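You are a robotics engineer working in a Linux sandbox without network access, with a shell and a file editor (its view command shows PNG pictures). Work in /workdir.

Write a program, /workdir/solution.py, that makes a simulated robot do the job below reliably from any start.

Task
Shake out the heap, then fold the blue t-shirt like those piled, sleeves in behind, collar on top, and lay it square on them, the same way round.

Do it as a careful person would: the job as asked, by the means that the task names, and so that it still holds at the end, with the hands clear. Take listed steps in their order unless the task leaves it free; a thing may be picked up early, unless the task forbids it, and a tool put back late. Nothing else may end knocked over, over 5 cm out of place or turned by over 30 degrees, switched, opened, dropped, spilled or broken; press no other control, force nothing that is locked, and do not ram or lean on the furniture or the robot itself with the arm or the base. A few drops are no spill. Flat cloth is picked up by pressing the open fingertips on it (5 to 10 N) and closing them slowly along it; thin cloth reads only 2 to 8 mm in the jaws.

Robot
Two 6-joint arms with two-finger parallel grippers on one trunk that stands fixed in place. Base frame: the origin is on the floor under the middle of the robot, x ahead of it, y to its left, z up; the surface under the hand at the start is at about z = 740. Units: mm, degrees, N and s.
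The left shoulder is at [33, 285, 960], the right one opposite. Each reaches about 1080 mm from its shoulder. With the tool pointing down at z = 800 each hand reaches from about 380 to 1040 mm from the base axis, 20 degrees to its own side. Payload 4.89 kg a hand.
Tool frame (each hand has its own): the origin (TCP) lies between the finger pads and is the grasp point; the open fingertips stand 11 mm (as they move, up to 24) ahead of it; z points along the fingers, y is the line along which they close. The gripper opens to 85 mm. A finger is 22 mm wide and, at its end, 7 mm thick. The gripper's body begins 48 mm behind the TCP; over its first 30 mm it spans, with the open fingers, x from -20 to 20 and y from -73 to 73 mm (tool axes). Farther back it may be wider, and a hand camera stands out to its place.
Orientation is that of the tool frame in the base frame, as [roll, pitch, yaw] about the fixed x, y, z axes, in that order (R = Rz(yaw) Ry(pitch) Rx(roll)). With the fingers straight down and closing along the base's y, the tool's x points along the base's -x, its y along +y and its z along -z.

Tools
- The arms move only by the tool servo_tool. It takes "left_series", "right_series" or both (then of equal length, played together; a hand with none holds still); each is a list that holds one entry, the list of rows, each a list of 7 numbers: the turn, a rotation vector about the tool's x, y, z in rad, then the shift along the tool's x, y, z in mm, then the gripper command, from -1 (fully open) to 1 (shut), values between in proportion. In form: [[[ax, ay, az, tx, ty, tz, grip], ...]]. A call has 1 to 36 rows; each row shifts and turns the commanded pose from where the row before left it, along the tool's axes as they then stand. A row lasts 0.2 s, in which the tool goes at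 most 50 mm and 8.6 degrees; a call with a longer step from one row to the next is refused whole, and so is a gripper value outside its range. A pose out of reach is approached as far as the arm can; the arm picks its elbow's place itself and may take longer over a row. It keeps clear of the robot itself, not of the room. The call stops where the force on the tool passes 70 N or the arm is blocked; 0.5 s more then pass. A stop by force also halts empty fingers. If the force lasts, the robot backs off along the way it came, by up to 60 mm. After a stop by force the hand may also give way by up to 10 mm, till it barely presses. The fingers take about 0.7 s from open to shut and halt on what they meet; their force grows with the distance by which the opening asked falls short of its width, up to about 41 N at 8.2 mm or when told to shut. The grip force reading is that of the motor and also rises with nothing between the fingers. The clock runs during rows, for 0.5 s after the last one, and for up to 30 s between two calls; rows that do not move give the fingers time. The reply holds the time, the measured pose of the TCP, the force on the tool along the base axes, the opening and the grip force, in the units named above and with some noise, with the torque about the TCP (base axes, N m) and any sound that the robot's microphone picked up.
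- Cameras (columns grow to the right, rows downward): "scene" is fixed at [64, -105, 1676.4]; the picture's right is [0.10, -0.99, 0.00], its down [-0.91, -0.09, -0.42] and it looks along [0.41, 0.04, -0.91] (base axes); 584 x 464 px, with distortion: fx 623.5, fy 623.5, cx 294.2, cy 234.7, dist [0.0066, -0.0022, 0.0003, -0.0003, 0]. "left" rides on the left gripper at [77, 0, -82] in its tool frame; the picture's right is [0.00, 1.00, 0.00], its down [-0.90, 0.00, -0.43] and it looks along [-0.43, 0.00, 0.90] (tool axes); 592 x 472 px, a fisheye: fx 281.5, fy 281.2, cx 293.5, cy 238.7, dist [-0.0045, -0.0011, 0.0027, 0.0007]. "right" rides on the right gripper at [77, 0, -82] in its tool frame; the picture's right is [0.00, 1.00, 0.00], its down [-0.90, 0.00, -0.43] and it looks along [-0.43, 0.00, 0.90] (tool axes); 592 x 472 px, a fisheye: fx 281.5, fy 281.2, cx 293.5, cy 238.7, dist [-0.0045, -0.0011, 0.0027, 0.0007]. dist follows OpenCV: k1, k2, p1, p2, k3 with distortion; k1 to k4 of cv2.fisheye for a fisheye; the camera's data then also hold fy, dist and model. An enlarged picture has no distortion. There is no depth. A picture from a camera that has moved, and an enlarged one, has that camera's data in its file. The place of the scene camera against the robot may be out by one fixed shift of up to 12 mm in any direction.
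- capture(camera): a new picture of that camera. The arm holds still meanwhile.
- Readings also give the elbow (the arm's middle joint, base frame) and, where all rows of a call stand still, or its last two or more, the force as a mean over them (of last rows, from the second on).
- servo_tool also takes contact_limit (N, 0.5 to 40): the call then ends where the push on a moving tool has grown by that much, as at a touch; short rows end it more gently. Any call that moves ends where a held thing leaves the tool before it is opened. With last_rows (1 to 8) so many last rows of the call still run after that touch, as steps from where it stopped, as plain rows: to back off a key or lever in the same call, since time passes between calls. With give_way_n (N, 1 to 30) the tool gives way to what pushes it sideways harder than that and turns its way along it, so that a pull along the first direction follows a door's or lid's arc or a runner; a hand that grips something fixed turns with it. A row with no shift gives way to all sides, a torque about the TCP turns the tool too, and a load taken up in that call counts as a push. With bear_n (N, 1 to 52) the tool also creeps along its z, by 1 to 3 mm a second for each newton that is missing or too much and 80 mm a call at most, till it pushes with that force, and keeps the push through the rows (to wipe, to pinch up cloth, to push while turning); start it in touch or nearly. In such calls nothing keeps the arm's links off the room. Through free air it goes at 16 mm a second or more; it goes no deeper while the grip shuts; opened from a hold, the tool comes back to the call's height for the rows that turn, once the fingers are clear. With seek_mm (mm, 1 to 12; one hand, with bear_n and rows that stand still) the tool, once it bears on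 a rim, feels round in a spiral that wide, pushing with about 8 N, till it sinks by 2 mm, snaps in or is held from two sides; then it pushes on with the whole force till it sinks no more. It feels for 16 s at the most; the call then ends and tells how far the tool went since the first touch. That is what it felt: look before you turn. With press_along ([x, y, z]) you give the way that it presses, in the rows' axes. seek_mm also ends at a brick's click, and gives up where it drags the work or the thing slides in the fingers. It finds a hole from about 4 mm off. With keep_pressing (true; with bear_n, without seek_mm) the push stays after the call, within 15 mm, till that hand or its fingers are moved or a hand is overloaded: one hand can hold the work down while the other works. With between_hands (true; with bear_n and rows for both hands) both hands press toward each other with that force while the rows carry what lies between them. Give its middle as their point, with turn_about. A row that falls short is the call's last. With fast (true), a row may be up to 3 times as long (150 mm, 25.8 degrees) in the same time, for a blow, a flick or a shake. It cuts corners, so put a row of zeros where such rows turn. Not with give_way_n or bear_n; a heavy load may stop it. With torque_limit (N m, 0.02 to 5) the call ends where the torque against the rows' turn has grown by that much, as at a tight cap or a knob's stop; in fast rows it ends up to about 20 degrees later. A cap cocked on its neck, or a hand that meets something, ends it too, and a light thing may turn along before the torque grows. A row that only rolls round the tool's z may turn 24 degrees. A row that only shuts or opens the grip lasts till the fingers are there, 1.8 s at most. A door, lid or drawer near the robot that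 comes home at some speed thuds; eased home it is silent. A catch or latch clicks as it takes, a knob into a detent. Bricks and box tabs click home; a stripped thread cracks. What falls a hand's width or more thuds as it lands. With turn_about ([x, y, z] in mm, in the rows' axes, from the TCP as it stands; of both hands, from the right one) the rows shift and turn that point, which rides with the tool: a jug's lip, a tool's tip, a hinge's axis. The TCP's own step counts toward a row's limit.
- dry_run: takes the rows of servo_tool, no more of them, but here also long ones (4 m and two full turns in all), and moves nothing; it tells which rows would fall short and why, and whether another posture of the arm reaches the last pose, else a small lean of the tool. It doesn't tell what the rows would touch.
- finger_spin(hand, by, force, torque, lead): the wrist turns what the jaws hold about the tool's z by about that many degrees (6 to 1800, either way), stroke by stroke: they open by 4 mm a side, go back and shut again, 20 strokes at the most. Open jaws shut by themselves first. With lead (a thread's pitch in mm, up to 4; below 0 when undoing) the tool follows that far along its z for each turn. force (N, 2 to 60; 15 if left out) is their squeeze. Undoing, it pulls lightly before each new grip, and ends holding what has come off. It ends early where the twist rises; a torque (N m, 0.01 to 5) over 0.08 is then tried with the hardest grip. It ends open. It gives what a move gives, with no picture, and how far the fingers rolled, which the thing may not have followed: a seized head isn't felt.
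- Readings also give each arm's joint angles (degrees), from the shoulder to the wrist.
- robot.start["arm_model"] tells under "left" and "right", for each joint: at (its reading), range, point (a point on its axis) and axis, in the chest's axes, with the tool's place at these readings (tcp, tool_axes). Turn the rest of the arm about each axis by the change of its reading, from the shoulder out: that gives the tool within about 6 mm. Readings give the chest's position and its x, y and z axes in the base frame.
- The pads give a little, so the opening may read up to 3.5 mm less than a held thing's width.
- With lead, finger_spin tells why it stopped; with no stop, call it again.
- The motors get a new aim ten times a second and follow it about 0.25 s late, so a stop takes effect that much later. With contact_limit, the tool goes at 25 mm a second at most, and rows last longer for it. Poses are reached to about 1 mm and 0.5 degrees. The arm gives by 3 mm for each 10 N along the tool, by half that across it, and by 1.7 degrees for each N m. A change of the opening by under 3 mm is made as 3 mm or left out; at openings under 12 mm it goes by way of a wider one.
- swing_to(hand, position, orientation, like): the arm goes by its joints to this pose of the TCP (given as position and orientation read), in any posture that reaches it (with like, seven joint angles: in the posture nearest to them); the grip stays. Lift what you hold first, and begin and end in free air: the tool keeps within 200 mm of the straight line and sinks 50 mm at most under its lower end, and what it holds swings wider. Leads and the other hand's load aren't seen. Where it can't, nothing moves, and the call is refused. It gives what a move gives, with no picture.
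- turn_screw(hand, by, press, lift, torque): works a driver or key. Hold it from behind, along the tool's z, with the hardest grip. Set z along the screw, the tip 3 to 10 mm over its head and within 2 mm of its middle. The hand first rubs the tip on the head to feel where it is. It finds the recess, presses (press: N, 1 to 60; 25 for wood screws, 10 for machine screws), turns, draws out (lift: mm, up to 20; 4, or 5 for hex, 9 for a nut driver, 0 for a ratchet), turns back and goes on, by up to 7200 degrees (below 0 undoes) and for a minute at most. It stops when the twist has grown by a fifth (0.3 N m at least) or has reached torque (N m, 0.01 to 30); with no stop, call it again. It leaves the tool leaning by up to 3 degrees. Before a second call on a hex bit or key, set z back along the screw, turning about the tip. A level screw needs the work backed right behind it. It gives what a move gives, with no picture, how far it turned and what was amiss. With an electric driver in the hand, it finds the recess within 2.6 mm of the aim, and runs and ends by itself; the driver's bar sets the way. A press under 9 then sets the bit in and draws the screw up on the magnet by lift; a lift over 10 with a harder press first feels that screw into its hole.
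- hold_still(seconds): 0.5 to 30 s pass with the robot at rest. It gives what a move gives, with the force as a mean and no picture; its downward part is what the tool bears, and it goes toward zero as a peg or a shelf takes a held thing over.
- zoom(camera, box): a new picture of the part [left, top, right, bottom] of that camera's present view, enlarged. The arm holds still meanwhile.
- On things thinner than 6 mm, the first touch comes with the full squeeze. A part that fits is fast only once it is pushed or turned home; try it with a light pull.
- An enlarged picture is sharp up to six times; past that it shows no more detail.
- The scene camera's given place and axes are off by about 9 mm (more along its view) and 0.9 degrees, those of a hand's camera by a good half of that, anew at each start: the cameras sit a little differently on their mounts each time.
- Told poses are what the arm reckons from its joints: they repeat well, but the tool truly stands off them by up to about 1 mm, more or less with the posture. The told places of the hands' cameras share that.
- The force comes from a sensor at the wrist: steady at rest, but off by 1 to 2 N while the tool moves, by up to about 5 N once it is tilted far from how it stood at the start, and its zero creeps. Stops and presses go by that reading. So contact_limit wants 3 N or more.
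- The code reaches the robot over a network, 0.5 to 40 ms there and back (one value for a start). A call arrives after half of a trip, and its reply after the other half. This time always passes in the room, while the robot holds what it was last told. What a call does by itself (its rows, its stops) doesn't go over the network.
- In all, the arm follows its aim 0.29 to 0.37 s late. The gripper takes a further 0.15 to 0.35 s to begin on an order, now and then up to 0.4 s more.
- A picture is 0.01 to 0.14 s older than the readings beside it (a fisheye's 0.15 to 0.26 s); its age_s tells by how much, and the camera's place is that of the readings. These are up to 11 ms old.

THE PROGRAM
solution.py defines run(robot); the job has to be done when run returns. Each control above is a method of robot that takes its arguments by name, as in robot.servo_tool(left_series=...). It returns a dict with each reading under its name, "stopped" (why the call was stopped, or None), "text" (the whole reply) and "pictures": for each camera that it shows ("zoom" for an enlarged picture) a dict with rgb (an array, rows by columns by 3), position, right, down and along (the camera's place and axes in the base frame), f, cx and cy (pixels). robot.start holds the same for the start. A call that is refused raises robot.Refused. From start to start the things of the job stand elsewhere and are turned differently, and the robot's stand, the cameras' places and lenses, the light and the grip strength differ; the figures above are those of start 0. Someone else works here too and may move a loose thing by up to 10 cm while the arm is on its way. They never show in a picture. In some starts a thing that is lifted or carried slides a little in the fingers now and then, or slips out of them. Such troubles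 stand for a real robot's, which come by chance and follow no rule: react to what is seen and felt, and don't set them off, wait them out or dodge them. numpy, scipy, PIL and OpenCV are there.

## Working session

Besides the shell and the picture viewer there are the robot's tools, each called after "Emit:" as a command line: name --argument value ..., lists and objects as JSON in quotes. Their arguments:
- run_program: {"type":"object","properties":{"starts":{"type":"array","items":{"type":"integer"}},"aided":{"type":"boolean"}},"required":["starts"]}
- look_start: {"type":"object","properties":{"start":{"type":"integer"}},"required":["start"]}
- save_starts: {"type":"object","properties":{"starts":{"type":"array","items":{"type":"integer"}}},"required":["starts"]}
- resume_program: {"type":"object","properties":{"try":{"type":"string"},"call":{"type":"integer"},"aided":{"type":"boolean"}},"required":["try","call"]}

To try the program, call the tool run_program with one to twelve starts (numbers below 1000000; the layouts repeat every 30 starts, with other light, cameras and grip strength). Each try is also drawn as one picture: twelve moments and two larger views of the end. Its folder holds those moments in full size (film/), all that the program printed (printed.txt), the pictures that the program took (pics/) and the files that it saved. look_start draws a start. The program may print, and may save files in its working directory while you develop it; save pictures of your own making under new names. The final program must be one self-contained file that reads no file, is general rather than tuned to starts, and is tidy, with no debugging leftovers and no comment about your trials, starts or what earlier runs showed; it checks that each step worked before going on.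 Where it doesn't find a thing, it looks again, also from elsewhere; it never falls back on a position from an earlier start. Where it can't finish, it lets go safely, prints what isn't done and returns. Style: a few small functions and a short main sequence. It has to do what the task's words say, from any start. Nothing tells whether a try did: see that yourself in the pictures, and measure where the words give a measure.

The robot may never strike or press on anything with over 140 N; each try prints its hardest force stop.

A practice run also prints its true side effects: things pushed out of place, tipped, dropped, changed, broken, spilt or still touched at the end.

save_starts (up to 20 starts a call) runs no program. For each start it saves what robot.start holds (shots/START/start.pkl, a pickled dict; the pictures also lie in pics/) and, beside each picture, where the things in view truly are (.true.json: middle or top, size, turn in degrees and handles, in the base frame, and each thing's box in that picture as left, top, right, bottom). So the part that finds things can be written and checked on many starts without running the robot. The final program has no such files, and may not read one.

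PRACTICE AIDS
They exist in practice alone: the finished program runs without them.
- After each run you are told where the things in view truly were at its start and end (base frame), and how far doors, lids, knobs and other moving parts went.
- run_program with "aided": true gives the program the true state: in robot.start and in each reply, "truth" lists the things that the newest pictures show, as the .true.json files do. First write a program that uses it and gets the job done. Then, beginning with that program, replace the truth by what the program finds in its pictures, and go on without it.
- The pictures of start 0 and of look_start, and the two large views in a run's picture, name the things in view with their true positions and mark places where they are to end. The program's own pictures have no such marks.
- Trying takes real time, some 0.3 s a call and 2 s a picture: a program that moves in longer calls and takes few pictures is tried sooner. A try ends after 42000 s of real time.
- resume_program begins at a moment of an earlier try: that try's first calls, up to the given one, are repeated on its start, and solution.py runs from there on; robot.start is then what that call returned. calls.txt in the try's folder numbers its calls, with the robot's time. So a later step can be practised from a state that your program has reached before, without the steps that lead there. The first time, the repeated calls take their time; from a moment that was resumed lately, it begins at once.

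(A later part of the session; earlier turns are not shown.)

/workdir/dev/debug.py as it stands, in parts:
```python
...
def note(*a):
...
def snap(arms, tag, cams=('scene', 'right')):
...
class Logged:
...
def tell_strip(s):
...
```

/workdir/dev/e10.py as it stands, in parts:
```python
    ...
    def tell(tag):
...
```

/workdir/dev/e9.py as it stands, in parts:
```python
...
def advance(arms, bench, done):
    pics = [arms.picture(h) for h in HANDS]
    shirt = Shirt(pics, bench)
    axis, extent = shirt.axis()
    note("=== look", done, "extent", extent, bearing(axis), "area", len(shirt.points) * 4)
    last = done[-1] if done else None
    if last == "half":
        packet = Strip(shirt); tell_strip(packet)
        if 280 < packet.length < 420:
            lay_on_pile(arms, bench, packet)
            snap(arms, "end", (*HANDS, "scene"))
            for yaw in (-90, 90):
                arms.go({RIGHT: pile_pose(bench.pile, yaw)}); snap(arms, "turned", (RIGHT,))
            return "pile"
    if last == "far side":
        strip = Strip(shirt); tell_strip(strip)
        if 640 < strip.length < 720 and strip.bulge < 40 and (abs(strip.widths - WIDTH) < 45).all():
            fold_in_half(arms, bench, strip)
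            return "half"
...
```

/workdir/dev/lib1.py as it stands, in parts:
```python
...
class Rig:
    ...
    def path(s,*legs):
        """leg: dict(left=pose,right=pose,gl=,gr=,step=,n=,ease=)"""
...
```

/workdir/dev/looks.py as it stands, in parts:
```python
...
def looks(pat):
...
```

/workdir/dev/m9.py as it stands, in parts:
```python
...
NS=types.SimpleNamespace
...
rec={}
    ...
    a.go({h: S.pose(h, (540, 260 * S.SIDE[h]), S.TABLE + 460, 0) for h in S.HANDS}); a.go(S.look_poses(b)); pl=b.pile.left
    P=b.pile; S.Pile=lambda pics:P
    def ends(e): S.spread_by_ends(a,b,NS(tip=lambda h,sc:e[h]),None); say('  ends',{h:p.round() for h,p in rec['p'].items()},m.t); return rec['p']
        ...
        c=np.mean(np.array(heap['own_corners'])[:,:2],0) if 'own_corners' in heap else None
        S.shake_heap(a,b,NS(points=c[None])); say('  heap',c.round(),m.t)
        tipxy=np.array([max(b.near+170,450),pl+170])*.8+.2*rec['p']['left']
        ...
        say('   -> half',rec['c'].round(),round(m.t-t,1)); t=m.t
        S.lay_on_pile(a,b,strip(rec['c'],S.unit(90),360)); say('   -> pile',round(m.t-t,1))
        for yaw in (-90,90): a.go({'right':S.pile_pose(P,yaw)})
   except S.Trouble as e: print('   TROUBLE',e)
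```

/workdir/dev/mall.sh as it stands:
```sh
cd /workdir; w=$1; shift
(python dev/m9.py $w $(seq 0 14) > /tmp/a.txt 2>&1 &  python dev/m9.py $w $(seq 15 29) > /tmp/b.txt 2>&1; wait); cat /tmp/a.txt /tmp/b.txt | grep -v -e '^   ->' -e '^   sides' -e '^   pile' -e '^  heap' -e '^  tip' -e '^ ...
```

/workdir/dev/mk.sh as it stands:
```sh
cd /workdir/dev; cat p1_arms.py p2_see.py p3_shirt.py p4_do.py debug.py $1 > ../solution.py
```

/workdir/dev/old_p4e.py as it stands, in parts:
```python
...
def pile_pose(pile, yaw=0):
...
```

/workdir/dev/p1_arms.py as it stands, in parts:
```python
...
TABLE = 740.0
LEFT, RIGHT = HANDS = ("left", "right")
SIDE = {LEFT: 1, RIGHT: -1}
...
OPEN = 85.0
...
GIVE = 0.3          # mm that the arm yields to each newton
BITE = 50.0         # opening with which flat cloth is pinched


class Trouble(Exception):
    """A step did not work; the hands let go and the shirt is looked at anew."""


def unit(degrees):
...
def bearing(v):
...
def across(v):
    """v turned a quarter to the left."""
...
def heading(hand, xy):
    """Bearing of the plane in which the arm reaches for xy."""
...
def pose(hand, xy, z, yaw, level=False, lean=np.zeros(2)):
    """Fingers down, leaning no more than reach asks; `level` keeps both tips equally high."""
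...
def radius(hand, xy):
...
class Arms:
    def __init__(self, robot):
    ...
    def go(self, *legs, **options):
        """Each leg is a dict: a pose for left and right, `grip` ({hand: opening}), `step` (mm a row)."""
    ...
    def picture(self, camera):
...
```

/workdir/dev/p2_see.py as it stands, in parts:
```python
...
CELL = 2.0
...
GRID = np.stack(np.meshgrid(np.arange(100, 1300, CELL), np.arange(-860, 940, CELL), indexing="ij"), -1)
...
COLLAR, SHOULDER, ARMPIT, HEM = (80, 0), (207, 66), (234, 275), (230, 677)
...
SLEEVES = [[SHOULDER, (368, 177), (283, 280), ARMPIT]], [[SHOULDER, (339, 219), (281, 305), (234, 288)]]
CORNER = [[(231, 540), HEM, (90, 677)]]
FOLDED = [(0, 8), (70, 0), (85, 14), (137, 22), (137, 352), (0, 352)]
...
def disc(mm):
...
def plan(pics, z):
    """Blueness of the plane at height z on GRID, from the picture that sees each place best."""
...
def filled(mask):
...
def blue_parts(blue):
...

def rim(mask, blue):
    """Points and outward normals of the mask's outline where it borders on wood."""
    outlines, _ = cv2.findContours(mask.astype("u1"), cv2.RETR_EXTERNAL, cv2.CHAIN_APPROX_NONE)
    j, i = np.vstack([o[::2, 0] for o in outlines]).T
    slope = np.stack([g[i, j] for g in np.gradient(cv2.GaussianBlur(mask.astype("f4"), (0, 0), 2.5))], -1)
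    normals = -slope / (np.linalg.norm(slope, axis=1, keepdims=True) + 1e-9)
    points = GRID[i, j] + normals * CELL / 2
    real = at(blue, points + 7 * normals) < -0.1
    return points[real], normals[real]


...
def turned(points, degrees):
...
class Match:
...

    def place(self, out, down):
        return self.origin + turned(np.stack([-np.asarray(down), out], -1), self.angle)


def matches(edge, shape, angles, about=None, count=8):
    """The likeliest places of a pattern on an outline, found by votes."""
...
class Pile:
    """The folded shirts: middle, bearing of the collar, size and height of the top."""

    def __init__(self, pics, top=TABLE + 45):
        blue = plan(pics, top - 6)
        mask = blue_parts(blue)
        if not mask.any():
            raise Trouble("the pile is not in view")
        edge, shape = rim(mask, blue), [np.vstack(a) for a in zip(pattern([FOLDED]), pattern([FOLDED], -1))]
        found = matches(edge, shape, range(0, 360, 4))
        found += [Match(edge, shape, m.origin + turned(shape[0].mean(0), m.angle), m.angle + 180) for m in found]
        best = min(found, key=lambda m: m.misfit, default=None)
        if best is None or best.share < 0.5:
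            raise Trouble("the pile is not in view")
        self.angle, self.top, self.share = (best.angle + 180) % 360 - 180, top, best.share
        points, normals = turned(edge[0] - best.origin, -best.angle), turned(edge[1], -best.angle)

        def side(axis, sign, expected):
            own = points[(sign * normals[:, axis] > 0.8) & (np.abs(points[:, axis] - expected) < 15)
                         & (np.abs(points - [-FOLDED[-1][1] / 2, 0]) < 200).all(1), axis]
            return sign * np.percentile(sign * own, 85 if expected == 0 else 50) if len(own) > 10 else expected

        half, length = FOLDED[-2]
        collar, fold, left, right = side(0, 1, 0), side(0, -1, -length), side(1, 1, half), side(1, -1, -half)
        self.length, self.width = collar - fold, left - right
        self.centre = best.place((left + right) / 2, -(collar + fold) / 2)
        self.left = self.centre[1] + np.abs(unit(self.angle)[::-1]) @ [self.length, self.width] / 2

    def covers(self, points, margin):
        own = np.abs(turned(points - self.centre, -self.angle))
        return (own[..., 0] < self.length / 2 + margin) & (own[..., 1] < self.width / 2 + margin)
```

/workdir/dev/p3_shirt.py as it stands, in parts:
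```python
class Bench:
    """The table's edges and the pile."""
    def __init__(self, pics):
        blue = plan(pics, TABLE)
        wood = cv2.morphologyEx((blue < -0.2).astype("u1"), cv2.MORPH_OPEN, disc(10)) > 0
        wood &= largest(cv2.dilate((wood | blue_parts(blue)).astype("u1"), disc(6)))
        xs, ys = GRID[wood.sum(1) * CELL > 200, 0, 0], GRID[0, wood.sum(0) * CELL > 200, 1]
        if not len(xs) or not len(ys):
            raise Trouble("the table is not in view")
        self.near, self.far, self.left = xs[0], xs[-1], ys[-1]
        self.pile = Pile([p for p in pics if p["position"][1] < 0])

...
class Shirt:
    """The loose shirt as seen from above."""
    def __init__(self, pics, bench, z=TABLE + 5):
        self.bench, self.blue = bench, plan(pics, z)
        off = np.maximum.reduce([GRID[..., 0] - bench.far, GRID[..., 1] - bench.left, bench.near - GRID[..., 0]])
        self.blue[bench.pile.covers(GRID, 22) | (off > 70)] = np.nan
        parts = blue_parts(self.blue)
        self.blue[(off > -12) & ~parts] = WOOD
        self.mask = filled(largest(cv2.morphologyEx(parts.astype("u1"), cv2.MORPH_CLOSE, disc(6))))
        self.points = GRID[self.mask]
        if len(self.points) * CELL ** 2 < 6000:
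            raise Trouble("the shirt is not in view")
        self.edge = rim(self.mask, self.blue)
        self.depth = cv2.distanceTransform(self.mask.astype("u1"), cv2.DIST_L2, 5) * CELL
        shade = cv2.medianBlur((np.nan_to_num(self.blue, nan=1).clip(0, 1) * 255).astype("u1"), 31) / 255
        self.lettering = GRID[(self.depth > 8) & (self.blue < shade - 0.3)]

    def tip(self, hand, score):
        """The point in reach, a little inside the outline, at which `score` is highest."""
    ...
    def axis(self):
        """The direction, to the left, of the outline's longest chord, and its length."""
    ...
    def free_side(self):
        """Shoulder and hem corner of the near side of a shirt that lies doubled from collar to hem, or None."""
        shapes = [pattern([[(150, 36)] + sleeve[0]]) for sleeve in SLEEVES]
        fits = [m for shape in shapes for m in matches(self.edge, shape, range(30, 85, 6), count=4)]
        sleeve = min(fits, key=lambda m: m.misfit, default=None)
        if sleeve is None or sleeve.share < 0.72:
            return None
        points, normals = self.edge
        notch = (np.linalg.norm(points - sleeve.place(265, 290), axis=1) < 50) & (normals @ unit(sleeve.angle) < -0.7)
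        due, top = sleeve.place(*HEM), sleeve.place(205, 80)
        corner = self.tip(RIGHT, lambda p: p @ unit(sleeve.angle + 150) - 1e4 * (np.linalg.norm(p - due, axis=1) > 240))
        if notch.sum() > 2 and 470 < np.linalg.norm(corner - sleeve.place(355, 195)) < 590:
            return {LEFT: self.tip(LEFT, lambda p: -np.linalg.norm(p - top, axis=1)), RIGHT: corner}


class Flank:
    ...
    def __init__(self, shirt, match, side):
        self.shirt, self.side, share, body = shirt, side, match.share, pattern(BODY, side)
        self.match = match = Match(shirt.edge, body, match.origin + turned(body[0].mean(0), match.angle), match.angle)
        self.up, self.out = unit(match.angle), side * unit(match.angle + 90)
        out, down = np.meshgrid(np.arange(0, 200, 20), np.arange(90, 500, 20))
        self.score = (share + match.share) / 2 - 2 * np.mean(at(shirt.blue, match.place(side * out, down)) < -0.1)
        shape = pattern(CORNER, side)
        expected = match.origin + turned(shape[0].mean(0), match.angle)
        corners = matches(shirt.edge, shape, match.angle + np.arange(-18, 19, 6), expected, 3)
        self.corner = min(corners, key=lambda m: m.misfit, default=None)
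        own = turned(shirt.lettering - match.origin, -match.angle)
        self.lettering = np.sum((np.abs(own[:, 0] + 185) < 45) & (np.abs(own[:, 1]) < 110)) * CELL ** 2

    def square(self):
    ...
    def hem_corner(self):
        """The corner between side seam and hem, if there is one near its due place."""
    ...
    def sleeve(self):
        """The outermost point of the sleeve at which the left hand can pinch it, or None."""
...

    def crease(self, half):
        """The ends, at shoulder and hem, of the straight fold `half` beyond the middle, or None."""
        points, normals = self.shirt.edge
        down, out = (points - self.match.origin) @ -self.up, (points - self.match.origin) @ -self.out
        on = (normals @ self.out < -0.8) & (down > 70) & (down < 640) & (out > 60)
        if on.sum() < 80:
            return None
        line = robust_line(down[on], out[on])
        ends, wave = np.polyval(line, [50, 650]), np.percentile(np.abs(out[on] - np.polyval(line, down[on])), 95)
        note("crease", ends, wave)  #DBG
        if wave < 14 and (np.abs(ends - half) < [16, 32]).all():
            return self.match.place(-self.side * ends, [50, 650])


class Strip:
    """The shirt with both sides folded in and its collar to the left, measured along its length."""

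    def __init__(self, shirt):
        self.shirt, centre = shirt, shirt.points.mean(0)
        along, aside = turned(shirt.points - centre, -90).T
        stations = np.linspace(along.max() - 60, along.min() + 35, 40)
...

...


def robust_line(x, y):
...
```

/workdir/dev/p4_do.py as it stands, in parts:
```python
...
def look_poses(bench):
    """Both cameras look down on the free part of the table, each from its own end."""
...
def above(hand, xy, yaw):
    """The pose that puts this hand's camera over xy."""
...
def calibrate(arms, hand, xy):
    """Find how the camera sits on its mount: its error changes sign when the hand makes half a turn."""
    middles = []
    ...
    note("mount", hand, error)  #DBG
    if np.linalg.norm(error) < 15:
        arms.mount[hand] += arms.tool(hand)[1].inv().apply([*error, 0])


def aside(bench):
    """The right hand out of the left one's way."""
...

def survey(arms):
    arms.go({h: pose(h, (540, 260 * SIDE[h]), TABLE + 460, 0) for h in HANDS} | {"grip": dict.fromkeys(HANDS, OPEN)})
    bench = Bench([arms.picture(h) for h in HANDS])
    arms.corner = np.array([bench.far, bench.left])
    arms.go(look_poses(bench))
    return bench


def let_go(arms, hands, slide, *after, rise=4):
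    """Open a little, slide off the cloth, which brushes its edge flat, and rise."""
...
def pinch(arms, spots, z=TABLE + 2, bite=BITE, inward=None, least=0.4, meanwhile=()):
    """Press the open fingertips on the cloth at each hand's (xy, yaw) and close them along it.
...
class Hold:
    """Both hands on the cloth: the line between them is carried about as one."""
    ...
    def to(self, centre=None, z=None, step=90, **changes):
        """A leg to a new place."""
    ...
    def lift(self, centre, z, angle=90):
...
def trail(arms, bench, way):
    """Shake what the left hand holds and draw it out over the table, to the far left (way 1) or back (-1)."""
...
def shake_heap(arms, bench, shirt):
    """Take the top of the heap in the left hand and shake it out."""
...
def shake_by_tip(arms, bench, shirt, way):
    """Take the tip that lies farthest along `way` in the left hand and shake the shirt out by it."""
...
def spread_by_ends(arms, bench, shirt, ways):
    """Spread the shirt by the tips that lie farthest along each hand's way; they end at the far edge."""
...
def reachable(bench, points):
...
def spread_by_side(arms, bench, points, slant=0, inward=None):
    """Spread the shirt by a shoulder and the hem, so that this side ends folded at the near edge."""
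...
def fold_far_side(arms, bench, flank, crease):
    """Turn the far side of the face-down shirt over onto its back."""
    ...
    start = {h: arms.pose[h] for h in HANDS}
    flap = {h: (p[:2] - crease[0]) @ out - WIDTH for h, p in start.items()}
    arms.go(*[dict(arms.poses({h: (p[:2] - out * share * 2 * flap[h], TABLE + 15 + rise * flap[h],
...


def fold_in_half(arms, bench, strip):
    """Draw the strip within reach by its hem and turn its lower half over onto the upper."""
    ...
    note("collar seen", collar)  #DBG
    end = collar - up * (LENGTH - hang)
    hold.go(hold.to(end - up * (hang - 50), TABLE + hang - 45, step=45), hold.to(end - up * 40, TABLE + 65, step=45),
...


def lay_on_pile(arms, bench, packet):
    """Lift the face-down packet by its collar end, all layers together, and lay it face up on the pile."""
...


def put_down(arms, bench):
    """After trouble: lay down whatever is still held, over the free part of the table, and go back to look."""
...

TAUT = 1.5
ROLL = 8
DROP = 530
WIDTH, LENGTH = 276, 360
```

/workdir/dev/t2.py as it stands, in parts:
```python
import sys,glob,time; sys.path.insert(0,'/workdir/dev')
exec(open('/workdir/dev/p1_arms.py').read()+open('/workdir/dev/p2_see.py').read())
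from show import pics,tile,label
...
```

```bash
cd /workdir; python - <<'E'
def sub(p,*pairs):
    s=open(p).read()
    for a,b in pairs:
        assert s.count(a)==1,(p,a,s.count(a))
        s=s.replace(a,b)
    open(p,'w').write(s)

sub('dev/p1_arms.py',
("""BITE = 50.0         # opening with which flat cloth is pinched
""","""BITE = 50.0         # opening with which flat cloth is pinched
TAUT = 1.5          # pull between the hands at which cloth is taut
DROP = 530.0        # height from which the shirt hangs clear of the table by one side
WIDTH, LENGTH = 276.0, 357.0    # the folded shirt
ROLL = 6.0          # cloth taken up by the turn of a fold
"""))
sub('dev/p2_see.py',
("""def rim(mask, blue):""","""def lettering(blue, mask):
    \"\"\"The points of the pale print that lie within a mask of cloth.\"\"\"
    shade = cv2.medianBlur((np.nan_to_num(blue, nan=1).clip(0, 1) * 255).astype("u1"), 31) / 255
    return GRID[(cv2.erode(mask.astype("u1"), disc(8)) > 0) & (blue < shade - 0.3)]


def rim(mask, blue):"""),
("""    def __init__(self, pics, top=TABLE + 45):
        blue = plan(pics, top - 6)
        mask = blue_parts(blue)
""","""    def __init__(self, pic, about=None, top=TABLE + 45):
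        blue = plan([pic], top - 6)
        self.mask = mask = filled(blue_parts(blue))
"""),
("matches(edge, shape, range(0, 360, 4))","matches(edge, shape, range(0, 360, 4), about)"),
("""/ 2

    def covers(""","""/ 2
        self.print = self.print_on(blue, mask)

    def print_on(self, blue, mask):
        \"\"\"The lettering on top, in the pile's own axes.\"\"\"
        points = lettering(blue, mask)
        return turned(points[self.covers(points, 0)] - self.centre, -self.angle)

    def is_topped(self, pic):
        \"\"\"Whether a shirt now lies face up and square on the pile, with nothing hanging over its edges.\"\"\"
        blue = plan([pic], self.top + 4)
        mask = filled(blue_parts(blue))
        new = GRID[mask & (cv2.dilate(self.mask.astype("u1"), disc(4)) == 0)]
        over, text = np.sum(self.covers(new, 90) & ~self.covers(new, 20)) * CELL ** 2, self.print_on(blue, mask)
        note("topped", "over", over, "print", len(self.print), len(text), self.print.mean(0), len(text) and text.mean(0))  #DBG
        if over > 120 or len(text) < 0.6 * len(self.print):
            return False
        slope = np.polyfit(text[:, 1], text[:, 0], 1)[0]
        note("slope", slope)  #DBG
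        return abs(slope) < 0.12 and (np.abs(text.mean(0) - [LENGTH / 2 - PRINT, 0]) < [20, 22]).all()

    def covers("""),
("""CORNER = [[""","""PRINT = 190
CORNER = [["""))
sub('dev/p3_shirt.py',
("""        self.pile = Pile([p for p in pics if p["position"][1] < 0])""","""        self.pile = Pile(pics[-1])"""),
("""        shade = cv2.medianBlur((np.nan_to_num(self.blue, nan=1).clip(0, 1) * 255).astype("u1"), 31) / 255
        self.lettering = GRID[(self.depth > 8) & (self.blue < shade - 0.3)]
""","""        self.lettering = lettering(self.blue, self.mask)
"""),
("""        points, normals = self.edge
        notch = (np.linalg.norm(points - sleeve.place(265, 290), axis=1) < 50) & (normals @ unit(sleeve.angle) < -0.7)
""",""),
("if notch.sum() > 2 and 470 <","if 460 <"),
("np.abs(own[:, 0] + 185)","np.abs(own[:, 0] + PRINT)"))
s=open('dev/p3_shirt.py').read()
a=s.index("    def crease(self, half):"); b=s.index("class Strip:")
s=s[:a]+'''    def crease(self):
        """The ends, at shoulder and hem, of the fold on the other side, if it is straight and in its place."""
        up, left = turned(self.shirt.points - self.match.origin, -self.match.angle).T
        stations = np.linspace(60, 635, 30)
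        out = np.array([np.max(-self.side * left[np.abs(up + s) < 4], initial=0) for s in stations]) + CELL / 2
        line = robust_line(stations, out)
        ends = self.match.place(-self.side * np.polyval(line, [50, 650]), [50, 650])
        halves = np.polyval(line, 50), (self.corner.place(self.side * HEM[0], 650) - ends[1]) @ self.out - HEM[0]
        wave = np.abs(out - np.polyval(line, stations)).max()
        note("crease", np.array(halves), wave)  #DBG
        return ends if wave < 14 and (np.abs(np.subtract(halves, WIDTH / 2)) < [18, 25]).all() else None


'''+s[b:]
s=s.replace('''    def place(self, out, down):
        return self.collar''','''    def neat(self, length):
        return (abs(self.length - length) < 0.04 * length and (np.abs(self.widths - WIDTH - 4) < 20).all()
                and self.bulge < 13 and self.skew < 14)

    def place(self, out, down):
        return self.collar''')
open('dev/p3_shirt.py','w').write(s)

s=open('dev/p4_do.py').read()
s=s[:s.index("\n\nTAUT = 1.5")]
a=s.index("def lay_on_pile("); b=s.index("def put_down(")
s=s[:a]+'''def close_look(arms, bench, xy):
    """Measure the packet at xy and the pile, each from straight above."""
    arms.go(above(RIGHT, bench.pile.centre, -90), above(LEFT, xy, -90))
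    bench.pile = Pile(arms.picture(RIGHT), bench.pile.centre)
    return Strip(Shirt([arms.picture(LEFT)], bench, TABLE + 10))


def lay_on_pile(arms, bench, packet):
    """Lift the face-down packet by its collar end, all layers together, and lay it face up on the pile."""
    pile, hem = bench.pile, 2 * packet.length + ROLL - HEM[1] - 9
    inner, side = np.clip(hem + 28, 58, 76), packet.widths[0] / 2 - 21
    bite = inner - 13
    points = {h: packet.place(-SIDE[h] * side, inner - bite / 2) for h in HANDS}
    note("pile", pile.centre, pile.angle, pile.length, pile.width, "pins", points, "hem", hem, "bite", bite)  #DBG
    arms.go({LEFT: pose(LEFT, points[LEFT] + [40, 40], TABLE + 250, -20)})
    pinch(arms, {h: (p, bearing(packet.up) - 90) for h, p in points.items()}, TABLE + 6, bite, -packet.up)
    snap(arms, "pinched", HANDS)  #DBG
    hold, up = Hold(arms), unit(pile.angle)
    down, leftward = turned(packet.collar - hold.centre, -bearing(packet.up))
    angle = pile.angle + 90 - np.degrees(np.arcsin(unit(hold.angle) @ packet.up))
    fold, hang = pile.centre - up * (packet.length / 2 + 4) + across(up) * leftward, packet.length - down
    end, z = fold + up * hang, pile.top + hang + 40
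    hold.go(hold.to(z=hold.z + 40, step=40, span=hold.span + 6),
            hold.to(hold.centre - packet.up * hang * 0.6, z - 60, step=70),
            *hold.lift(fold, z, angle)[1:], hold.to(), hold.to(), hold.to())
    snap(arms, "over pile", ("scene",))  #DBG
    hold.go(hold.to(z=z - 45, step=25), hold.to(end - up * 45, pile.top + 70, step=45),
            hold.to(end, pile.top + 20, step=20))
    snap(arms, "landed", ("scene", "left", "right"))  #DBG
    sweep = np.clip((1040 - radius(LEFT, arms.pose[LEFT][:2])) / 0.7, 30, bite + 12)
    note("sweep", sweep, end)  #DBG
    arms.go({"grip": dict.fromkeys(HANDS, 30.0)}); snap(arms, "opened", HANDS)  #DBG
    let_go(arms, HANDS, sweep * up, rise=-5)
    snap(arms, "risen", ("scene", "left", "right"))  #DBG
    arms.go(hold.to(end - up * 60, pile.top + 220) | {"grip": dict.fromkeys(HANDS, OPEN)},
            {LEFT: look_poses(bench)[LEFT]}, above(RIGHT, pile.centre, -90))


def take_off_pile(arms, bench, shift):
    """Pinch the shirt that lies on the pile, `shift` from its middle, and draw it out over the table."""
    xy = bench.pile.centre + turned(shift, bench.pile.angle)
    arms.go({RIGHT: pose(RIGHT, (max(xy[0] - 100, 480), xy[1] - 330), TABLE + 380, 0)})
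    pinch(arms, {LEFT: (xy, heading(LEFT, xy))}, bench.pile.top + 4)
    trail(arms, bench, 1)


'''+s[b:]
open('dev/p4_do.py','w').write(s)
sub('dev/p4_do.py',
("""    if np.linalg.norm(error) < 15:""","""    if np.linalg.norm(error) < 11:"""),
("""def survey(arms):
""","""def survey(arms):
    \"\"\"Find table, pile and shirt from high up, and calibrate the cameras on them.\"\"\"
"""),
("""    bench = Bench([arms.picture(h) for h in HANDS])
    arms.corner = np.array([bench.far, bench.left])
""","""    pics = [arms.picture(h) for h in HANDS]
    bench = Bench(pics)
    arms.corner = np.array([bench.far, bench.left])
    heap = Shirt(pics, bench, TABLE + 55).points.mean(0)
    arms.go(aside(bench))
    calibrate(arms, LEFT, heap)
    arms.go({LEFT: look_poses(bench)[LEFT]})
    calibrate(arms, RIGHT, bench.pile.centre)
    bench.pile = Pile(arms.picture(RIGHT), bench.pile.centre)
"""),
("@ out - WIDTH for h","@ out - WIDTH + ROLL for h"),
("end = collar - up * (LENGTH - hang)","end = collar - up * (LENGTH - hang - 4)"))
open('dev/e11.py','w').write('''

def fold(arms, bench, shirt, last):
    """The step that follows on a finished fold; None if that fold is not neat."""
    if last == "half":
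        packet = close_look(arms, bench, shirt.points.mean(0))
        tell_strip(packet); note("neat", packet.neat(LENGTH + 3))  #DBG
        if packet.neat(LENGTH + 3) or 300 < packet.length < 420:
            lay_on_pile(arms, bench, packet)
            snap(arms, "end", ("scene",))  #DBG
            good = bench.pile.is_topped(arms.picture(RIGHT))
            for p in (above(RIGHT, bench.pile.centre, 90), {RIGHT: pose(RIGHT, bench.pile.centre + [90, -200], TABLE + 170, 90)}):  #DBG
                arms.go(p); snap(arms, "turned", (RIGHT,))  #DBG
            if good:
                return "pile"
            arms.go(look_poses(bench))
            return "astray"
        arms.go(look_poses(bench))
    if last == "far side":
        strip = Strip(shirt)
        tell_strip(strip); note("neat", strip.neat(HEM[1] + 8))  #DBG
        if strip.neat(HEM[1] + 8) or (640 < strip.length < 720 and strip.bulge < 25):
            fold_in_half(arms, bench, strip)
            return "half"
        spread_by_side(arms, bench, {h: shirt.tip(h, lambda p: p @ [-1, SIDE[h]]) for h in HANDS})
        return "near side"


def fold_side(arms, bench, flank, last):
    """The step for a shirt that lies flat with its collar to the left; None if it is out of reach."""
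    face_up = flank.lettering > 200
    if last == "near side" and not face_up and flank.sleeve() is not None:
        crease = flank.crease()
        if crease is not None and reachable(bench, {RIGHT: flank.hem_corner()}):
            fold_far_side(arms, bench, flank, crease)
            return "far side"
    shoulder, hem = (WIDTH / 2 - 3, WIDTH / 2 - 12) if face_up else (176, 140)
    points = {LEFT: flank.shoulder(shoulder), RIGHT: flank.hem(hem)}
    if reachable(bench, points):
        spread_by_side(arms, bench, points, 0, -flank.out)
        return "near side" if face_up else "side"


def spread_by_flank(arms, bench, shirt, done):
    """The step for a shirt of which a shoulder can be made out; None if there is none."""
    flanks = [f for f in tell(shirt) if f.score > 0.69]
    if flanks and flanks[0].up @ unit(105) < 0:
        shake_by_tip(arms, bench, shirt, -flanks[0].up - [0.3, 0])
        return "tip"
    flanks = [f for f in flanks if f.up @ unit(105) > 0]
    for f in flanks:
        if f.side == -1 and f.square() and f.up[1] > 0.85 and (step := fold_side(arms, bench, f, done[-1])):
            return step
    choices = [({LEFT: f.shoulder(160), RIGHT: f.hem_corner()}, 54) for f in flanks]
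    for points, slant in choices + [(shirt.free_side() if done[-1] == "ends" else None, 0)]:
        if points and reachable(bench, points):
            spread_by_side(arms, bench, points, slant)
            return "side"


def open_out(arms, bench, shirt, done):
    """The step for a shirt in no known shape: it is shaken out by its tips."""
    (axis, extent), last = shirt.axis(), done[-1]
    if last == "tip" and (extent > 520 or done[-2:] == ["tip"] * 2):
        spread_by_ends(arms, bench, shirt, {LEFT: axis, RIGHT: -axis})
        return "ends"
    if last in ("ends", "side") and extent > 620 and done[-3:] != ["ends"] * 3 and done[-4:] != ["side"] * 4:
        way = 1 if last == "ends" else -1
        spread_by_ends(arms, bench, shirt, {LEFT: unit(90 + 24 * way), RIGHT: unit(-90 + 25 * way)})
        return "ends"
    shake_by_tip(arms, bench, shirt, axis if last == "tip" else -axis)
    return "tip"


def advance(arms, bench, done):
    """Look at the shirt and do what its state calls for. Gives the name of that step."""
    pics = [arms.picture(h) for h in HANDS]
    try:
        shirt = Shirt(pics, bench)
    except Trouble:
        note("=== look", done, "not in view")  #DBG
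        if "half" not in done:
            raise
        take_off_pile(arms, bench, ((-60, 70), (40, 70), (-60, 0))[len(done) % 3])
        return "heap"
    note("=== look", done, "extent", shirt.axis()[1], "area", len(shirt.points) * 4)  #DBG
    if step := fold(arms, bench, shirt, done[-1]):
        return step
    if done[-1] in ("survey", "half") or shirt.axis()[1] < 360:
        shake_heap(arms, bench, Shirt(pics, bench, TABLE + 55))
        return "heap"
    stuck = done[-4:] == ["side"] * 4
    return not stuck and spread_by_flank(arms, bench, shirt, done) or open_out(arms, bench, shirt, done)


def run(robot):
    arms = Arms(Logged(robot)); t0 = time.time()
    bench = survey(arms); note(bench.near, bench.far, bench.left, bench.pile.centre, bench.pile.angle, bench.pile.left)
    done = ["survey"]
    while "pile" not in done and len(done) < 18 and done.count('trouble') < 3:
        if time.time() - t0 > LIMIT + (3000 if done[-1] in ("near side", "far side", "half") else 800 if done[-1] == "astray" else 0):
            snap(arms, "timeout", HANDS); break
        try:
            done.append(advance(arms, bench, done))
        except Trouble as why:
            note("TROUBLE", why); done.append("trouble")
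            snap(arms, "trouble", ("scene",))
            try: put_down(arms, bench)
            except Trouble as why: note("TROUBLE2", why); done.append("trouble"); arms.go(look_poses(bench))
        except Exception:
            import traceback; note(traceback.format_exc()); break
    note("finished", done, time.time() - t0); print(done)
LIMIT = 6200
''')
sub('dev/m9.py',
("P=b.pile; S.Pile=lambda pics:P","P=b.pile; S.Pile=lambda *a:P"),
("        S.shake_heap(a,b,NS(points=c[None]))","""        a.go({h: S.pose(h, (540, 260 * S.SIDE[h]), S.TABLE + 460, 0) for h in S.HANDS}); a.go(S.aside(b))
        for yaw in (90,-90): a.go(S.above('left',np.array(heap.get('middle',c))[:2],yaw))
        a.go({'left':S.look_poses(b)['left']})
        for yaw in (-90,90): a.go(S.above('right',P.centre,yaw))
        a.go(S.look_poses(b))
        S.shake_heap(a,b,NS(points=c[None]))"""),
("        S.lay_on_pile(a,b,strip(rec['c']","        a.go(S.above('right', P.centre, -90), S.above('left', rec['c']-[0,180], -90))\n        S.lay_on_pile(a,b,strip(rec['c']"),
("        for yaw in (-90,90): a.go({'right':S.pile_pose(P,yaw)})","""        a.go(S.above('right',P.centre,90)); a.go({'right': S.pose('right', P.centre + [90, -200], S.TABLE + 170, 90)}); a.go(S.look_poses(b))
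        for sh in ((-60, 70), (40, 70), (-60, 0)): S.take_off_pile(a,b,sh)"""))
E
sh dev/mk.sh e11.py; sh dev/mall.sh hf
```

```text
== 15 238.0 890.0 470.0 -375
    !!! ['take_off_pile', 'pinch', 'pinch'] {'near': (11, (33, 2, 9))}
== 24 240.0 902.0 474.0 -255
    !!! ['take_off_pile', 'pinch', 'pinch'] {'near': (10, (46, 2, 8))}
== 26 270.0 888.0 468.0 -358
    !!! ['take_off_pile', 'pinch', 'pinch'] {'near': (10, (31, 2, 8))}
    !!! ['take_off_pile', 'pinch', 'pinch'] {'near': (11, (1, 2, 8))}
```

```bash
cd /workdir; python - <<'E'
s=open('dev/p4_do.py').read()
s=s.replace("    xy = bench.pile.centre + turned(shift, bench.pile.angle)\n","    xy = np.maximum(bench.pile.centre + turned(shift, bench.pile.angle), [510, -np.inf])\n")
open('dev/p4_do.py','w').write(s)
E
sh dev/mk.sh e11.py; python dev/m9.py hf 15 24 26; cat > dev/t9.py <<'E'
# decisions of the present code on old looks
import sys,os,time,re; sys.path[:0]=['/workdir','/workdir/dev']; os.chdir('/tmp/w')
import solution as S, numpy as np, looks as L
S.note=lambda *a: (V or a[0] in('crease','neat','strip')) and print('      ',*[round(float(x),2) if isinstance(x,(float,np.floating)) else x for x in a])
V=len(sys.argv)>2
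def stub(name):
    def f(arms,bench,*a,**k):
        print('   ->',name,[ {h:np.round(p) for h,p in x.items()} if isinstance(x,dict) else (np.round(x,1) if isinstance(x,np.ndarray) else type(x).__name__) for x in a])
    return f
for n in 'shake_heap shake_by_tip spread_by_ends spread_by_side fold_far_side fold_in_half lay_on_pile take_off_pile'.split(): setattr(S,n,stub(n))
S.snap=lambda *a,**k:None
class A:
    def __init__(s,run,n): s.p={'left':L.pic(run,n)['pic'],'right':L.pic(run,n+1)['pic']}
    def picture(s,h): return s.p[h]
    def go(s,*a): pass
for run,n,last in L.looks(sys.argv[1]):
    log=open(f'/workdir/runs/{run}/log.txt').read()
    done=eval(re.search(rf'#{n+1} cap right.*\n=== look (\[.*?\])',log)[1]); fin=eval(re.search(r'finished (\[.*?\])',log)[1])
    print(run,n,done[-1:],'   old:',fin[len(done):][:1])
    if done[:1]!=['survey']: done=['survey']+done
    if done[-1]=='half': continue
    try: print('   =',S.advance(A(run,n),L.bench(run),done))
    except S.Trouble as e: print('  TROUBLE',e)
E
python dev/t9.py '018*' 2>&1 | paste -sd' ' | sed 's/ 018_/\n018_/g; s/  */ /g; s/array//g' | grep -v "old: \['heap\|\['heap'\] old\|\['tip'\] old" | cut -c1-220
cat > /tmp/pp.py <<'E'
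import sys,os,re,glob; sys.path[:0]=['/workdir','/workdir/dev']; os.chdir('/tmp/w')
import solution as S, numpy as np, looks as L
S.note=print
for d in sorted(glob.glob('/workdir/runs/019*')+glob.glob('/workdir/runs/020*')):
    run=d.split('/')[-1]; b=L.bench(run); p=S.Pile(L.pic(run,12)['pic'],b.pile.centre); print(run,len(p.print),p.print.mean(0),p.print.min(0),p.print.max(0),p.is_topped(L.pic(run,22)['pic']))
p=S.Pile(L.pic('018_start49',112)['pic']); print(p.is_topped(L.pic('018_start49',127)['pic']))
E
python /tmp/pp.py
```

```text
== 15 238.0 890.0 470.0 -375
== 24 240.0 902.0 474.0 -255
== 26 270.0 888.0 468.0 -358
018_start33 31 ['ends'] old: ['ends'] -> spread_by_ends ['Shirt', {'left': ([-0., 1.]), 'right': ([ 0., -1.])}] = ends
018_start33 44 ['ends'] old: ['side'] -> spread_by_side [{'left': ([730., 538.]), 'right': ([446., 12.])}, 'int'] = side
018_start33 53 ['side'] old: ['near side'] -> spread_by_side [{'left': ([659., 540.]), 'right': ([678., -35.])}, 'int', ([-1. , -0.1])] = near side
018_start33 64 ['near side'] old: ['side'] crease [163. 135.9] 3.91 -> spread_by_side [{'left': ([666., 502.]), 'right': ([587., -92.])}, 'int', ([-1. , 0.1])] = side
018_start33 73 ['side'] old: ['side'] -> spread_by_side [{'left': ([614., 526.]), 'right': ([586., -85.])}, 'int', ([-1., 0.])] = near side
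018_start33 82 ['side'] old: ['side'] -> spread_by_side [{'left': ([659., 511.]), 'right': ([594., -81.])}, 'int', ([-1., 0.])] = side
018_start33 91 ['side'] old: ['near side'] -> spread_by_side [{'left': ([618., 524.]), 'right': ([600., -81.])}, 'int', ([-1., 0.])] = near side
018_start33 100 ['near side'] old: ['side'] crease [157.7 143.2] 2.85 -> spread_by_side [{'left': ([649., 495.]), 'right': ([606., -98.])}, 'int', ([-1., -0.])] = side
018_start34 32 ['ends'] old: ['side'] -> spread_by_side [{'left': ([583., 424.]), 'right': ([948., -10.])}, 'int'] = side
018_start34 43 ['side'] old: ['side'] -> spread_by_side [{'left': ([919., 635.]), 'right': ([899., 43.])}, 'int', ([-1., -0.])] = side
018_start34 53 ['side'] old: ['side'] -> spread_by_side [{'left': ([805., 633.]), 'right': ([808., 42.])}, 'int', ([-1. , -0.1])] = side
018_start34 62 ['side'] old: ['side'] -> spread_by_side [{'left': ([814., 641.]), 'right': ([803., 51.])}, 'int', ([-1., -0.])] = side
018_start34 71 ['side'] old: ['tip'] -> shake_by_tip ['Shirt', ([ 0.4, -0.9], dtype=float32)] = tip
018_start34 91 ['ends'] old: ['ends'] -> spread_by_ends ['Shirt', {'left': ([-0., 1.]), 'right': ([ 0., -1.])}] = ends
018_start39 32 ['ends'] old: ['side'] -> spread_by_side [{'left': ([507., 408.]), 'right': ([936., -2.])}, 'int'] = side
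018_start39 41 ['side'] old: ['side'] -> spread_by_side [{'left': ([767., 602.]), 'right': ([702., 22.])}, 'int', ([-1., 0.])] = side
018_start39 50 ['side'] old: ['side'] -> spread_by_side [{'left': ([633., 635.]), 'right': ([640., 23.])}, 'int', ([-1., -0.])] = near side
018_start39 59 ['side'] old: ['side'] -> spread_by_side [{'left': ([684., 610.]), 'right': ([639., 14.])}, 'int', ([-1., 0.])] = side
018_start39 68 ['side'] old: ['tip'] -> shake_by_tip ['Shirt', ([ 0.5, -0.9], dtype=float32)] = tip
018_start39 87 ['ends'] old: ['ends'] -> spread_by_side [{'left': ([894., 680.]), 'right': ([560., 212.])}, 'int'] = side
018_start42 29 ['ends'] old: ['side'] -> spread_by_side [{'left': ([542., 361.]), 'right': ([ 960., -100.])}, 'int'] = side
018_start42 38 ['side'] old: ['side'] -> spread_by_side [{'left': ([794., 563.]), 'right': ([771., -31.])}, 'int', ([-1., -0.])] = side
018_start42 48 ['side'] old: ['side'] -> spread_by_side [{'left': ([721., 556.]), 'right': ([686., -47.])}, 'int', ([-1., -0.])] = side
018_start42 57 ['side'] old: ['side'] -> spread_by_side [{'left': ([721., 556.]), 'right': ([692., -60.])}, 'int', ([-1., -0.])] = side
018_start42 66 ['side'] old: ['tip'] -> shake_by_tip ['Shirt', ([-0.7, -0.8], dtype=float32)] = tip
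018_start42 85 ['ends'] old: ['side'] -> spread_by_side [{'left': ([546., 349.]), 'right': ([954., -82.])}, 'int'] = side
018_start42 94 ['side'] old: ['near side'] -> spread_by_side [{'left': ([770., 535.]), 'right': ([705., -74.])}, 'int', ([-1. , 0.1])] = near side
018_start42 104 ['near side'] old: ['side'] crease [144. 155.3] 8.1 -> fold_far_side ['Flank', ([[397.2, 556. ], [399.3, -44.4]])] = far side
018_start49 30 ['ends'] old: ['ends'] -> spread_by_side [{'left': ([469., 303.]), 'right': ([ 888., -140.])}, 'int'] = side
018_start49 44 ['ends'] old: ['ends'] -> spread_by_side [{'left': ([798., 534.]), 'right': ([504., 22.])}, 'int'] = side
018_start49 56 ['ends'] old: ['tip'] -> shake_by_tip ['Shirt', ([ 0.4, -0.9], dtype=float32)] = tip
018_start49 74 ['ends'] old: ['side'] -> spread_by_side [{'left': ([812., 556.]), 'right': ([502., 52.])}, 'int'] = side
018_start49 83 ['side'] old: ['near side'] -> spread_by_side [{'left': ([674., 509.]), 'right': ([ 691., -101.])}, 'int', ([-1. , -0.1])] = near side
018_start49 92 ['near side'] old: ['far side'] crease [150.2 154.5] 2.35 -> fold_far_side ['Flank', ([[339.4, 501.4], [321. , -98.6]])] = far side
018_start49 99 ['far side'] old: ['half'] strip [475.5 554. ] 88.55 len 687.45 w [283.4 279.9] bulge 3.87 skew 5.18 letters 0 neat True -> fold_in_half ['Strip'] = half
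018_start49 109 ['half'] old: ['pile']
018_start56 32 ['ends'] old: ['ends'] -> spread_by_ends ['Shirt', {'left': ([-0., 1.]), 'right': ([ 0., -1.])}] = ends
018_start56 44 ['ends'] old: ['trouble'] -> spread_by_side [{'left': ([363., 129.]), 'right': ([ 800., -296.])}, 'int'] = side
018_start56 53 ['trouble'] old: ['side'] -> spread_by_side [{'left': ([369., 118.]), 'right': ([ 786., -296.])}, 'int'] = side
018_start56 64 ['side'] old: ['side'] -> spread_by_side [{'left': ([671., 328.]), 'right': ([ 607., -269.])}, 'int', ([-1., -0.])] = side
018_start56 74 ['side'] old: ['side'] -> spread_by_side [{'left': ([636., 350.]), 'right': ([ 612., -245.])}, 'int', ([-1., -0.])] = side
018_start56 83 ['side'] old: ['side'] -> spread_by_side [{'left': ([639., 332.]), 'right': ([ 602., -263.])}, 'int', ([-1., -0.])] = side
018_start56 92 ['side'] old: ['tip'] -> shake_by_tip ['Shirt', ([ 0.5, -0.9], dtype=float32)] = tip
topped over 0.0 print 776 749 [-5.5  0.1] [-4.9 -0.8]
slope -0.006165794531670747
019_start34 776 [-5.5  0.1] [-18.6 -74.2] [ 7.6 72.8] True
topped over 0.0 print 789 748 [-5.8 -0.4] [-5.1 -3.8]
slope 0.013698683804166847
019_start49 789 [-5.8 -0.4] [-19.1 -75.2] [ 7.3 72.8] True
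topped over 0.0 print 773 756 [-5.8  0.3] [-6.2 -0.6]
slope 0.009602711076025278
019_start56 773 [-5.8  0.3] [-19.1 -74.7] [ 6.4 73.3] True
topped over 0.0 print 795 774 [-6.   0.3] [-7.3 -0.4]
slope 0.0018541965207076823
020_start31 795 [-6.   0.3] [-19.  -75.1] [ 7.8 74.1] True
topped over 0.0 print 753 716 [-5.7 -0.4] [-5.3 -0.3]
slope -0.006314259382495536
020_start33 753 [-5.7 -0.4] [-18.8 -73.2] [ 6.9 71.4] True
topped over 0.0 print 802 771 [-5.9 -0.5] [-6.7 -1.1]
slope -0.0018334955094264352
020_start42 802 [-5.9 -0.5] [-18.5 -75.8] [ 7.8 74.2] True
topped over 9268.0 print 787 370 [-2.8 -0.1] [-44.8  73.9]
False
```

```bash
cd /workdir; sed -i 's/^PRINT = 190/PRINT = 186/' dev/p2_see.py; sh dev/mk.sh e11.py; python -c "import solution"; python -m pyflakes solution.py 2>/dev/null
```

```text
(no output)
```

Emit:
run_program --starts '[49,56,42,31,33,34]' --aided true

```text
start 49: the program ran to its end; ended at 231 s after 132 calls; force stops 0; side effects: none; picture: runs/021_start49/film.png
truly, at the start (base frame, mm): blue works t-shirt middle [534.0, -61.0, 786.0], its own corners (two of the hem, then the upper outer ends) [[632.0, -102.0, 742.0], [601.0, -85.0, 741.0], [630.0, -20.0, 770.0], [629.0, -34.0, 744.0]], the middle of its top edge [475.0, -40.0, 819.0], 12% lying open; folded blue t-shirt middle [655.0, -354.0, 777.0], turned -99.0 degrees; folded blue t-shirt middle [671.0, -354.0, 757.0], turned -102.0 degrees; shirt board middle [652.0, -350.0, 744.0], turned -100.0 degrees
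truly, at the end (base frame, mm): blue works t-shirt middle [566.0, -227.0, 779.0], its own corners (two of the hem, then the upper outer ends) [[811.0, -308.0, 814.0], [756.0, -427.0, 811.0], [545.0, -118.0, 768.0], [425.0, -182.0, 792.0]], the middle of its top edge [469.0, -36.0, 742.0], 34% lying open
['survey', 'heap', 'tip', 'ends', 'side', 'side', 'near side', 'far side', 'half', 'astray', 'trouble']

start 56: the program ran to its end; ended at 234 s after 131 calls; force stops 0; side effects: none; picture: runs/021_start56/film.png
truly, at the start (base frame, mm): blue works t-shirt middle [356.0, -78.0, 786.0], its own corners (two of the hem, then the upper outer ends) [[429.0, -156.0, 742.0], [407.0, -127.0, 741.0], [461.0, -80.0, 770.0], [454.0, -93.0, 744.0]], the middle of its top edge [311.0, -35.0, 819.0], 12% lying open; folded blue t-shirt middle [430.0, -522.0, 777.0], turned -93.0 degrees; folded blue t-shirt middle [447.0, -523.0, 757.0], turned -96.0 degrees; shirt board middle [426.0, -518.0, 744.0], turned -94.0 degrees
truly, at the end (base frame, mm): blue works t-shirt middle [580.0, 35.0, 758.0], its own corners (two of the hem, then the upper outer ends) [[803.0, 330.0, 762.0], [713.0, 83.0, 758.0], [491.0, -238.0, 741.0], [556.0, 12.0, 741.0]], the middle of its top edge [491.0, -136.0, 742.0], 30% lying open
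['survey', 'heap', 'tip', 'ends', 'side', 'side', 'near side', 'far side', 'half', 'astray', 'heap']

start 42: the program ran to its end; ended at 230 s after 126 calls; force stops 0; side effects: none; picture: runs/021_start42/film.png
truly, at the start (base frame, mm): blue works t-shirt middle [628.0, 112.0, 786.0], its own corners (two of the hem, then the upper outer ends) [[734.0, 109.0, 742.0], [698.0, 114.0, 741.0], [703.0, 185.0, 770.0], [707.0, 171.0, 744.0]], the middle of its top edge [565.0, 110.0, 819.0], 13% lying open; folded blue t-shirt middle [719.0, -312.0, 777.0], turned -96.0 degrees; folded blue t-shirt middle [735.0, -315.0, 757.0], turned -98.0 degrees; shirt board middle [715.0, -307.0, 744.0], turned -97.0 degrees
truly, at the end (base frame, mm): blue works t-shirt middle [759.0, 290.0, 759.0], its own corners (two of the hem, then the upper outer ends) [[930.0, 611.0, 742.0], [817.0, 317.0, 742.0], [680.0, 98.0, 741.0], [719.0, 152.0, 760.0]], the middle of its top edge [645.0, 102.0, 774.0], 28% lying open
['survey', 'heap', 'tip', 'ends', 'side', 'side', 'near side', 'far side', 'half', 'astray', 'heap']

start 31: the program ran to its end; ended at 243 s after 136 calls; force stops 0; side effects: none; picture: runs/021_start31/film.png
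truly, at the start (base frame, mm): blue works t-shirt middle [716.0, 63.0, 786.0], its own corners (two of the hem, then the upper outer ends) [[823.0, 53.0, 742.0], [787.0, 60.0, 741.0], [797.0, 131.0, 770.0], [800.0, 117.0, 744.0]], the middle of its top edge [654.0, 66.0, 819.0], 12% lying open; folded blue t-shirt middle [793.0, -360.0, 777.0], turned -73.0 degrees
truly, at the end (base frame, mm): blue works t-shirt middle [671.0, -277.0, 778.0], its own corners (two of the hem, then the upper outer ends) [[842.0, -222.0, 806.0], [889.0, -438.0, 826.0], [614.0, -158.0, 746.0], [517.0, -243.0, 758.0]], the middle of its top edge [481.0, -115.0, 742.0], 41% lying open
['survey', 'heap', 'tip', 'ends', 'side', 'side', 'near side', 'far side', 'half', 'astray', 'trouble']

start 33: the program ran to its end; ended at 212 s after 125 calls; force stops 0; side effects: none; picture: runs/021_start33/film.png
truly, at the start (base frame, mm): blue works t-shirt middle [466.0, 52.0, 786.0], its own corners (two of the hem, then the upper outer ends) [[569.0, 27.0, 742.0], [535.0, 39.0, 741.0], [555.0, 107.0, 770.0], [556.0, 93.0, 744.0]], the middle of its top edge [404.0, 64.0, 819.0], 13% lying open; folded blue t-shirt middle [622.0, -337.0, 777.0], turned -103.0 degrees; folded blue t-shirt middle [637.0, -332.0, 757.0], turned -106.0 degrees; shirt board middle [618.0, -332.0, 744.0], turned -105.0 degrees
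truly, at the end (base frame, mm): blue works t-shirt middle [552.0, -368.0, 806.0], its own corners (two of the hem, then the upper outer ends) [[701.0, -201.0, 774.0], [700.0, -436.0, 825.0], [512.0, -454.0, 826.0], [595.0, -398.0, 827.0]], the middle of its top edge [568.0, -485.0, 764.0], 29% lying open
['survey', 'heap', 'tip', 'ends', 'side', 'side', 'near side', 'far side', 'half', 'astray', 'trouble']

start 34: the program ran to its end; ended at 238 s after 130 calls; force stops 0; side effects: none; picture: runs/021_start34/film.png
truly, at the start (base frame, mm): blue works t-shirt middle [722.0, 132.0, 786.0], its own corners (two of the hem, then the upper outer ends) [[810.0, 72.0, 742.0], [783.0, 95.0, 741.0], [825.0, 152.0, 770.0], [822.0, 139.0, 744.0]], the middle of its top edge [669.0, 165.0, 819.0], 12% lying open; folded blue t-shirt middle [753.0, -200.0, 777.0], turned -81.0 degrees; folded blue t-shirt middle [766.0, -184.0, 757.0], turned -83.0 degrees; shirt board middle [748.0, -197.0, 744.0], turned -82.0 degrees
truly, at the end (base frame, mm): blue works t-shirt middle [764.0, 339.0, 763.0], its own corners (two of the hem, then the upper outer ends) [[822.0, 500.0, 794.0], [837.0, 403.0, 753.0], [654.0, 135.0, 769.0], [704.0, 350.0, 741.0]], the middle of its top edge [671.0, 171.0, 745.0], 27% lying open
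['survey', 'heap', 'tip', 'ends', 'side', 'side', 'near side', 'far side', 'half', 'astray', 'heap']
```

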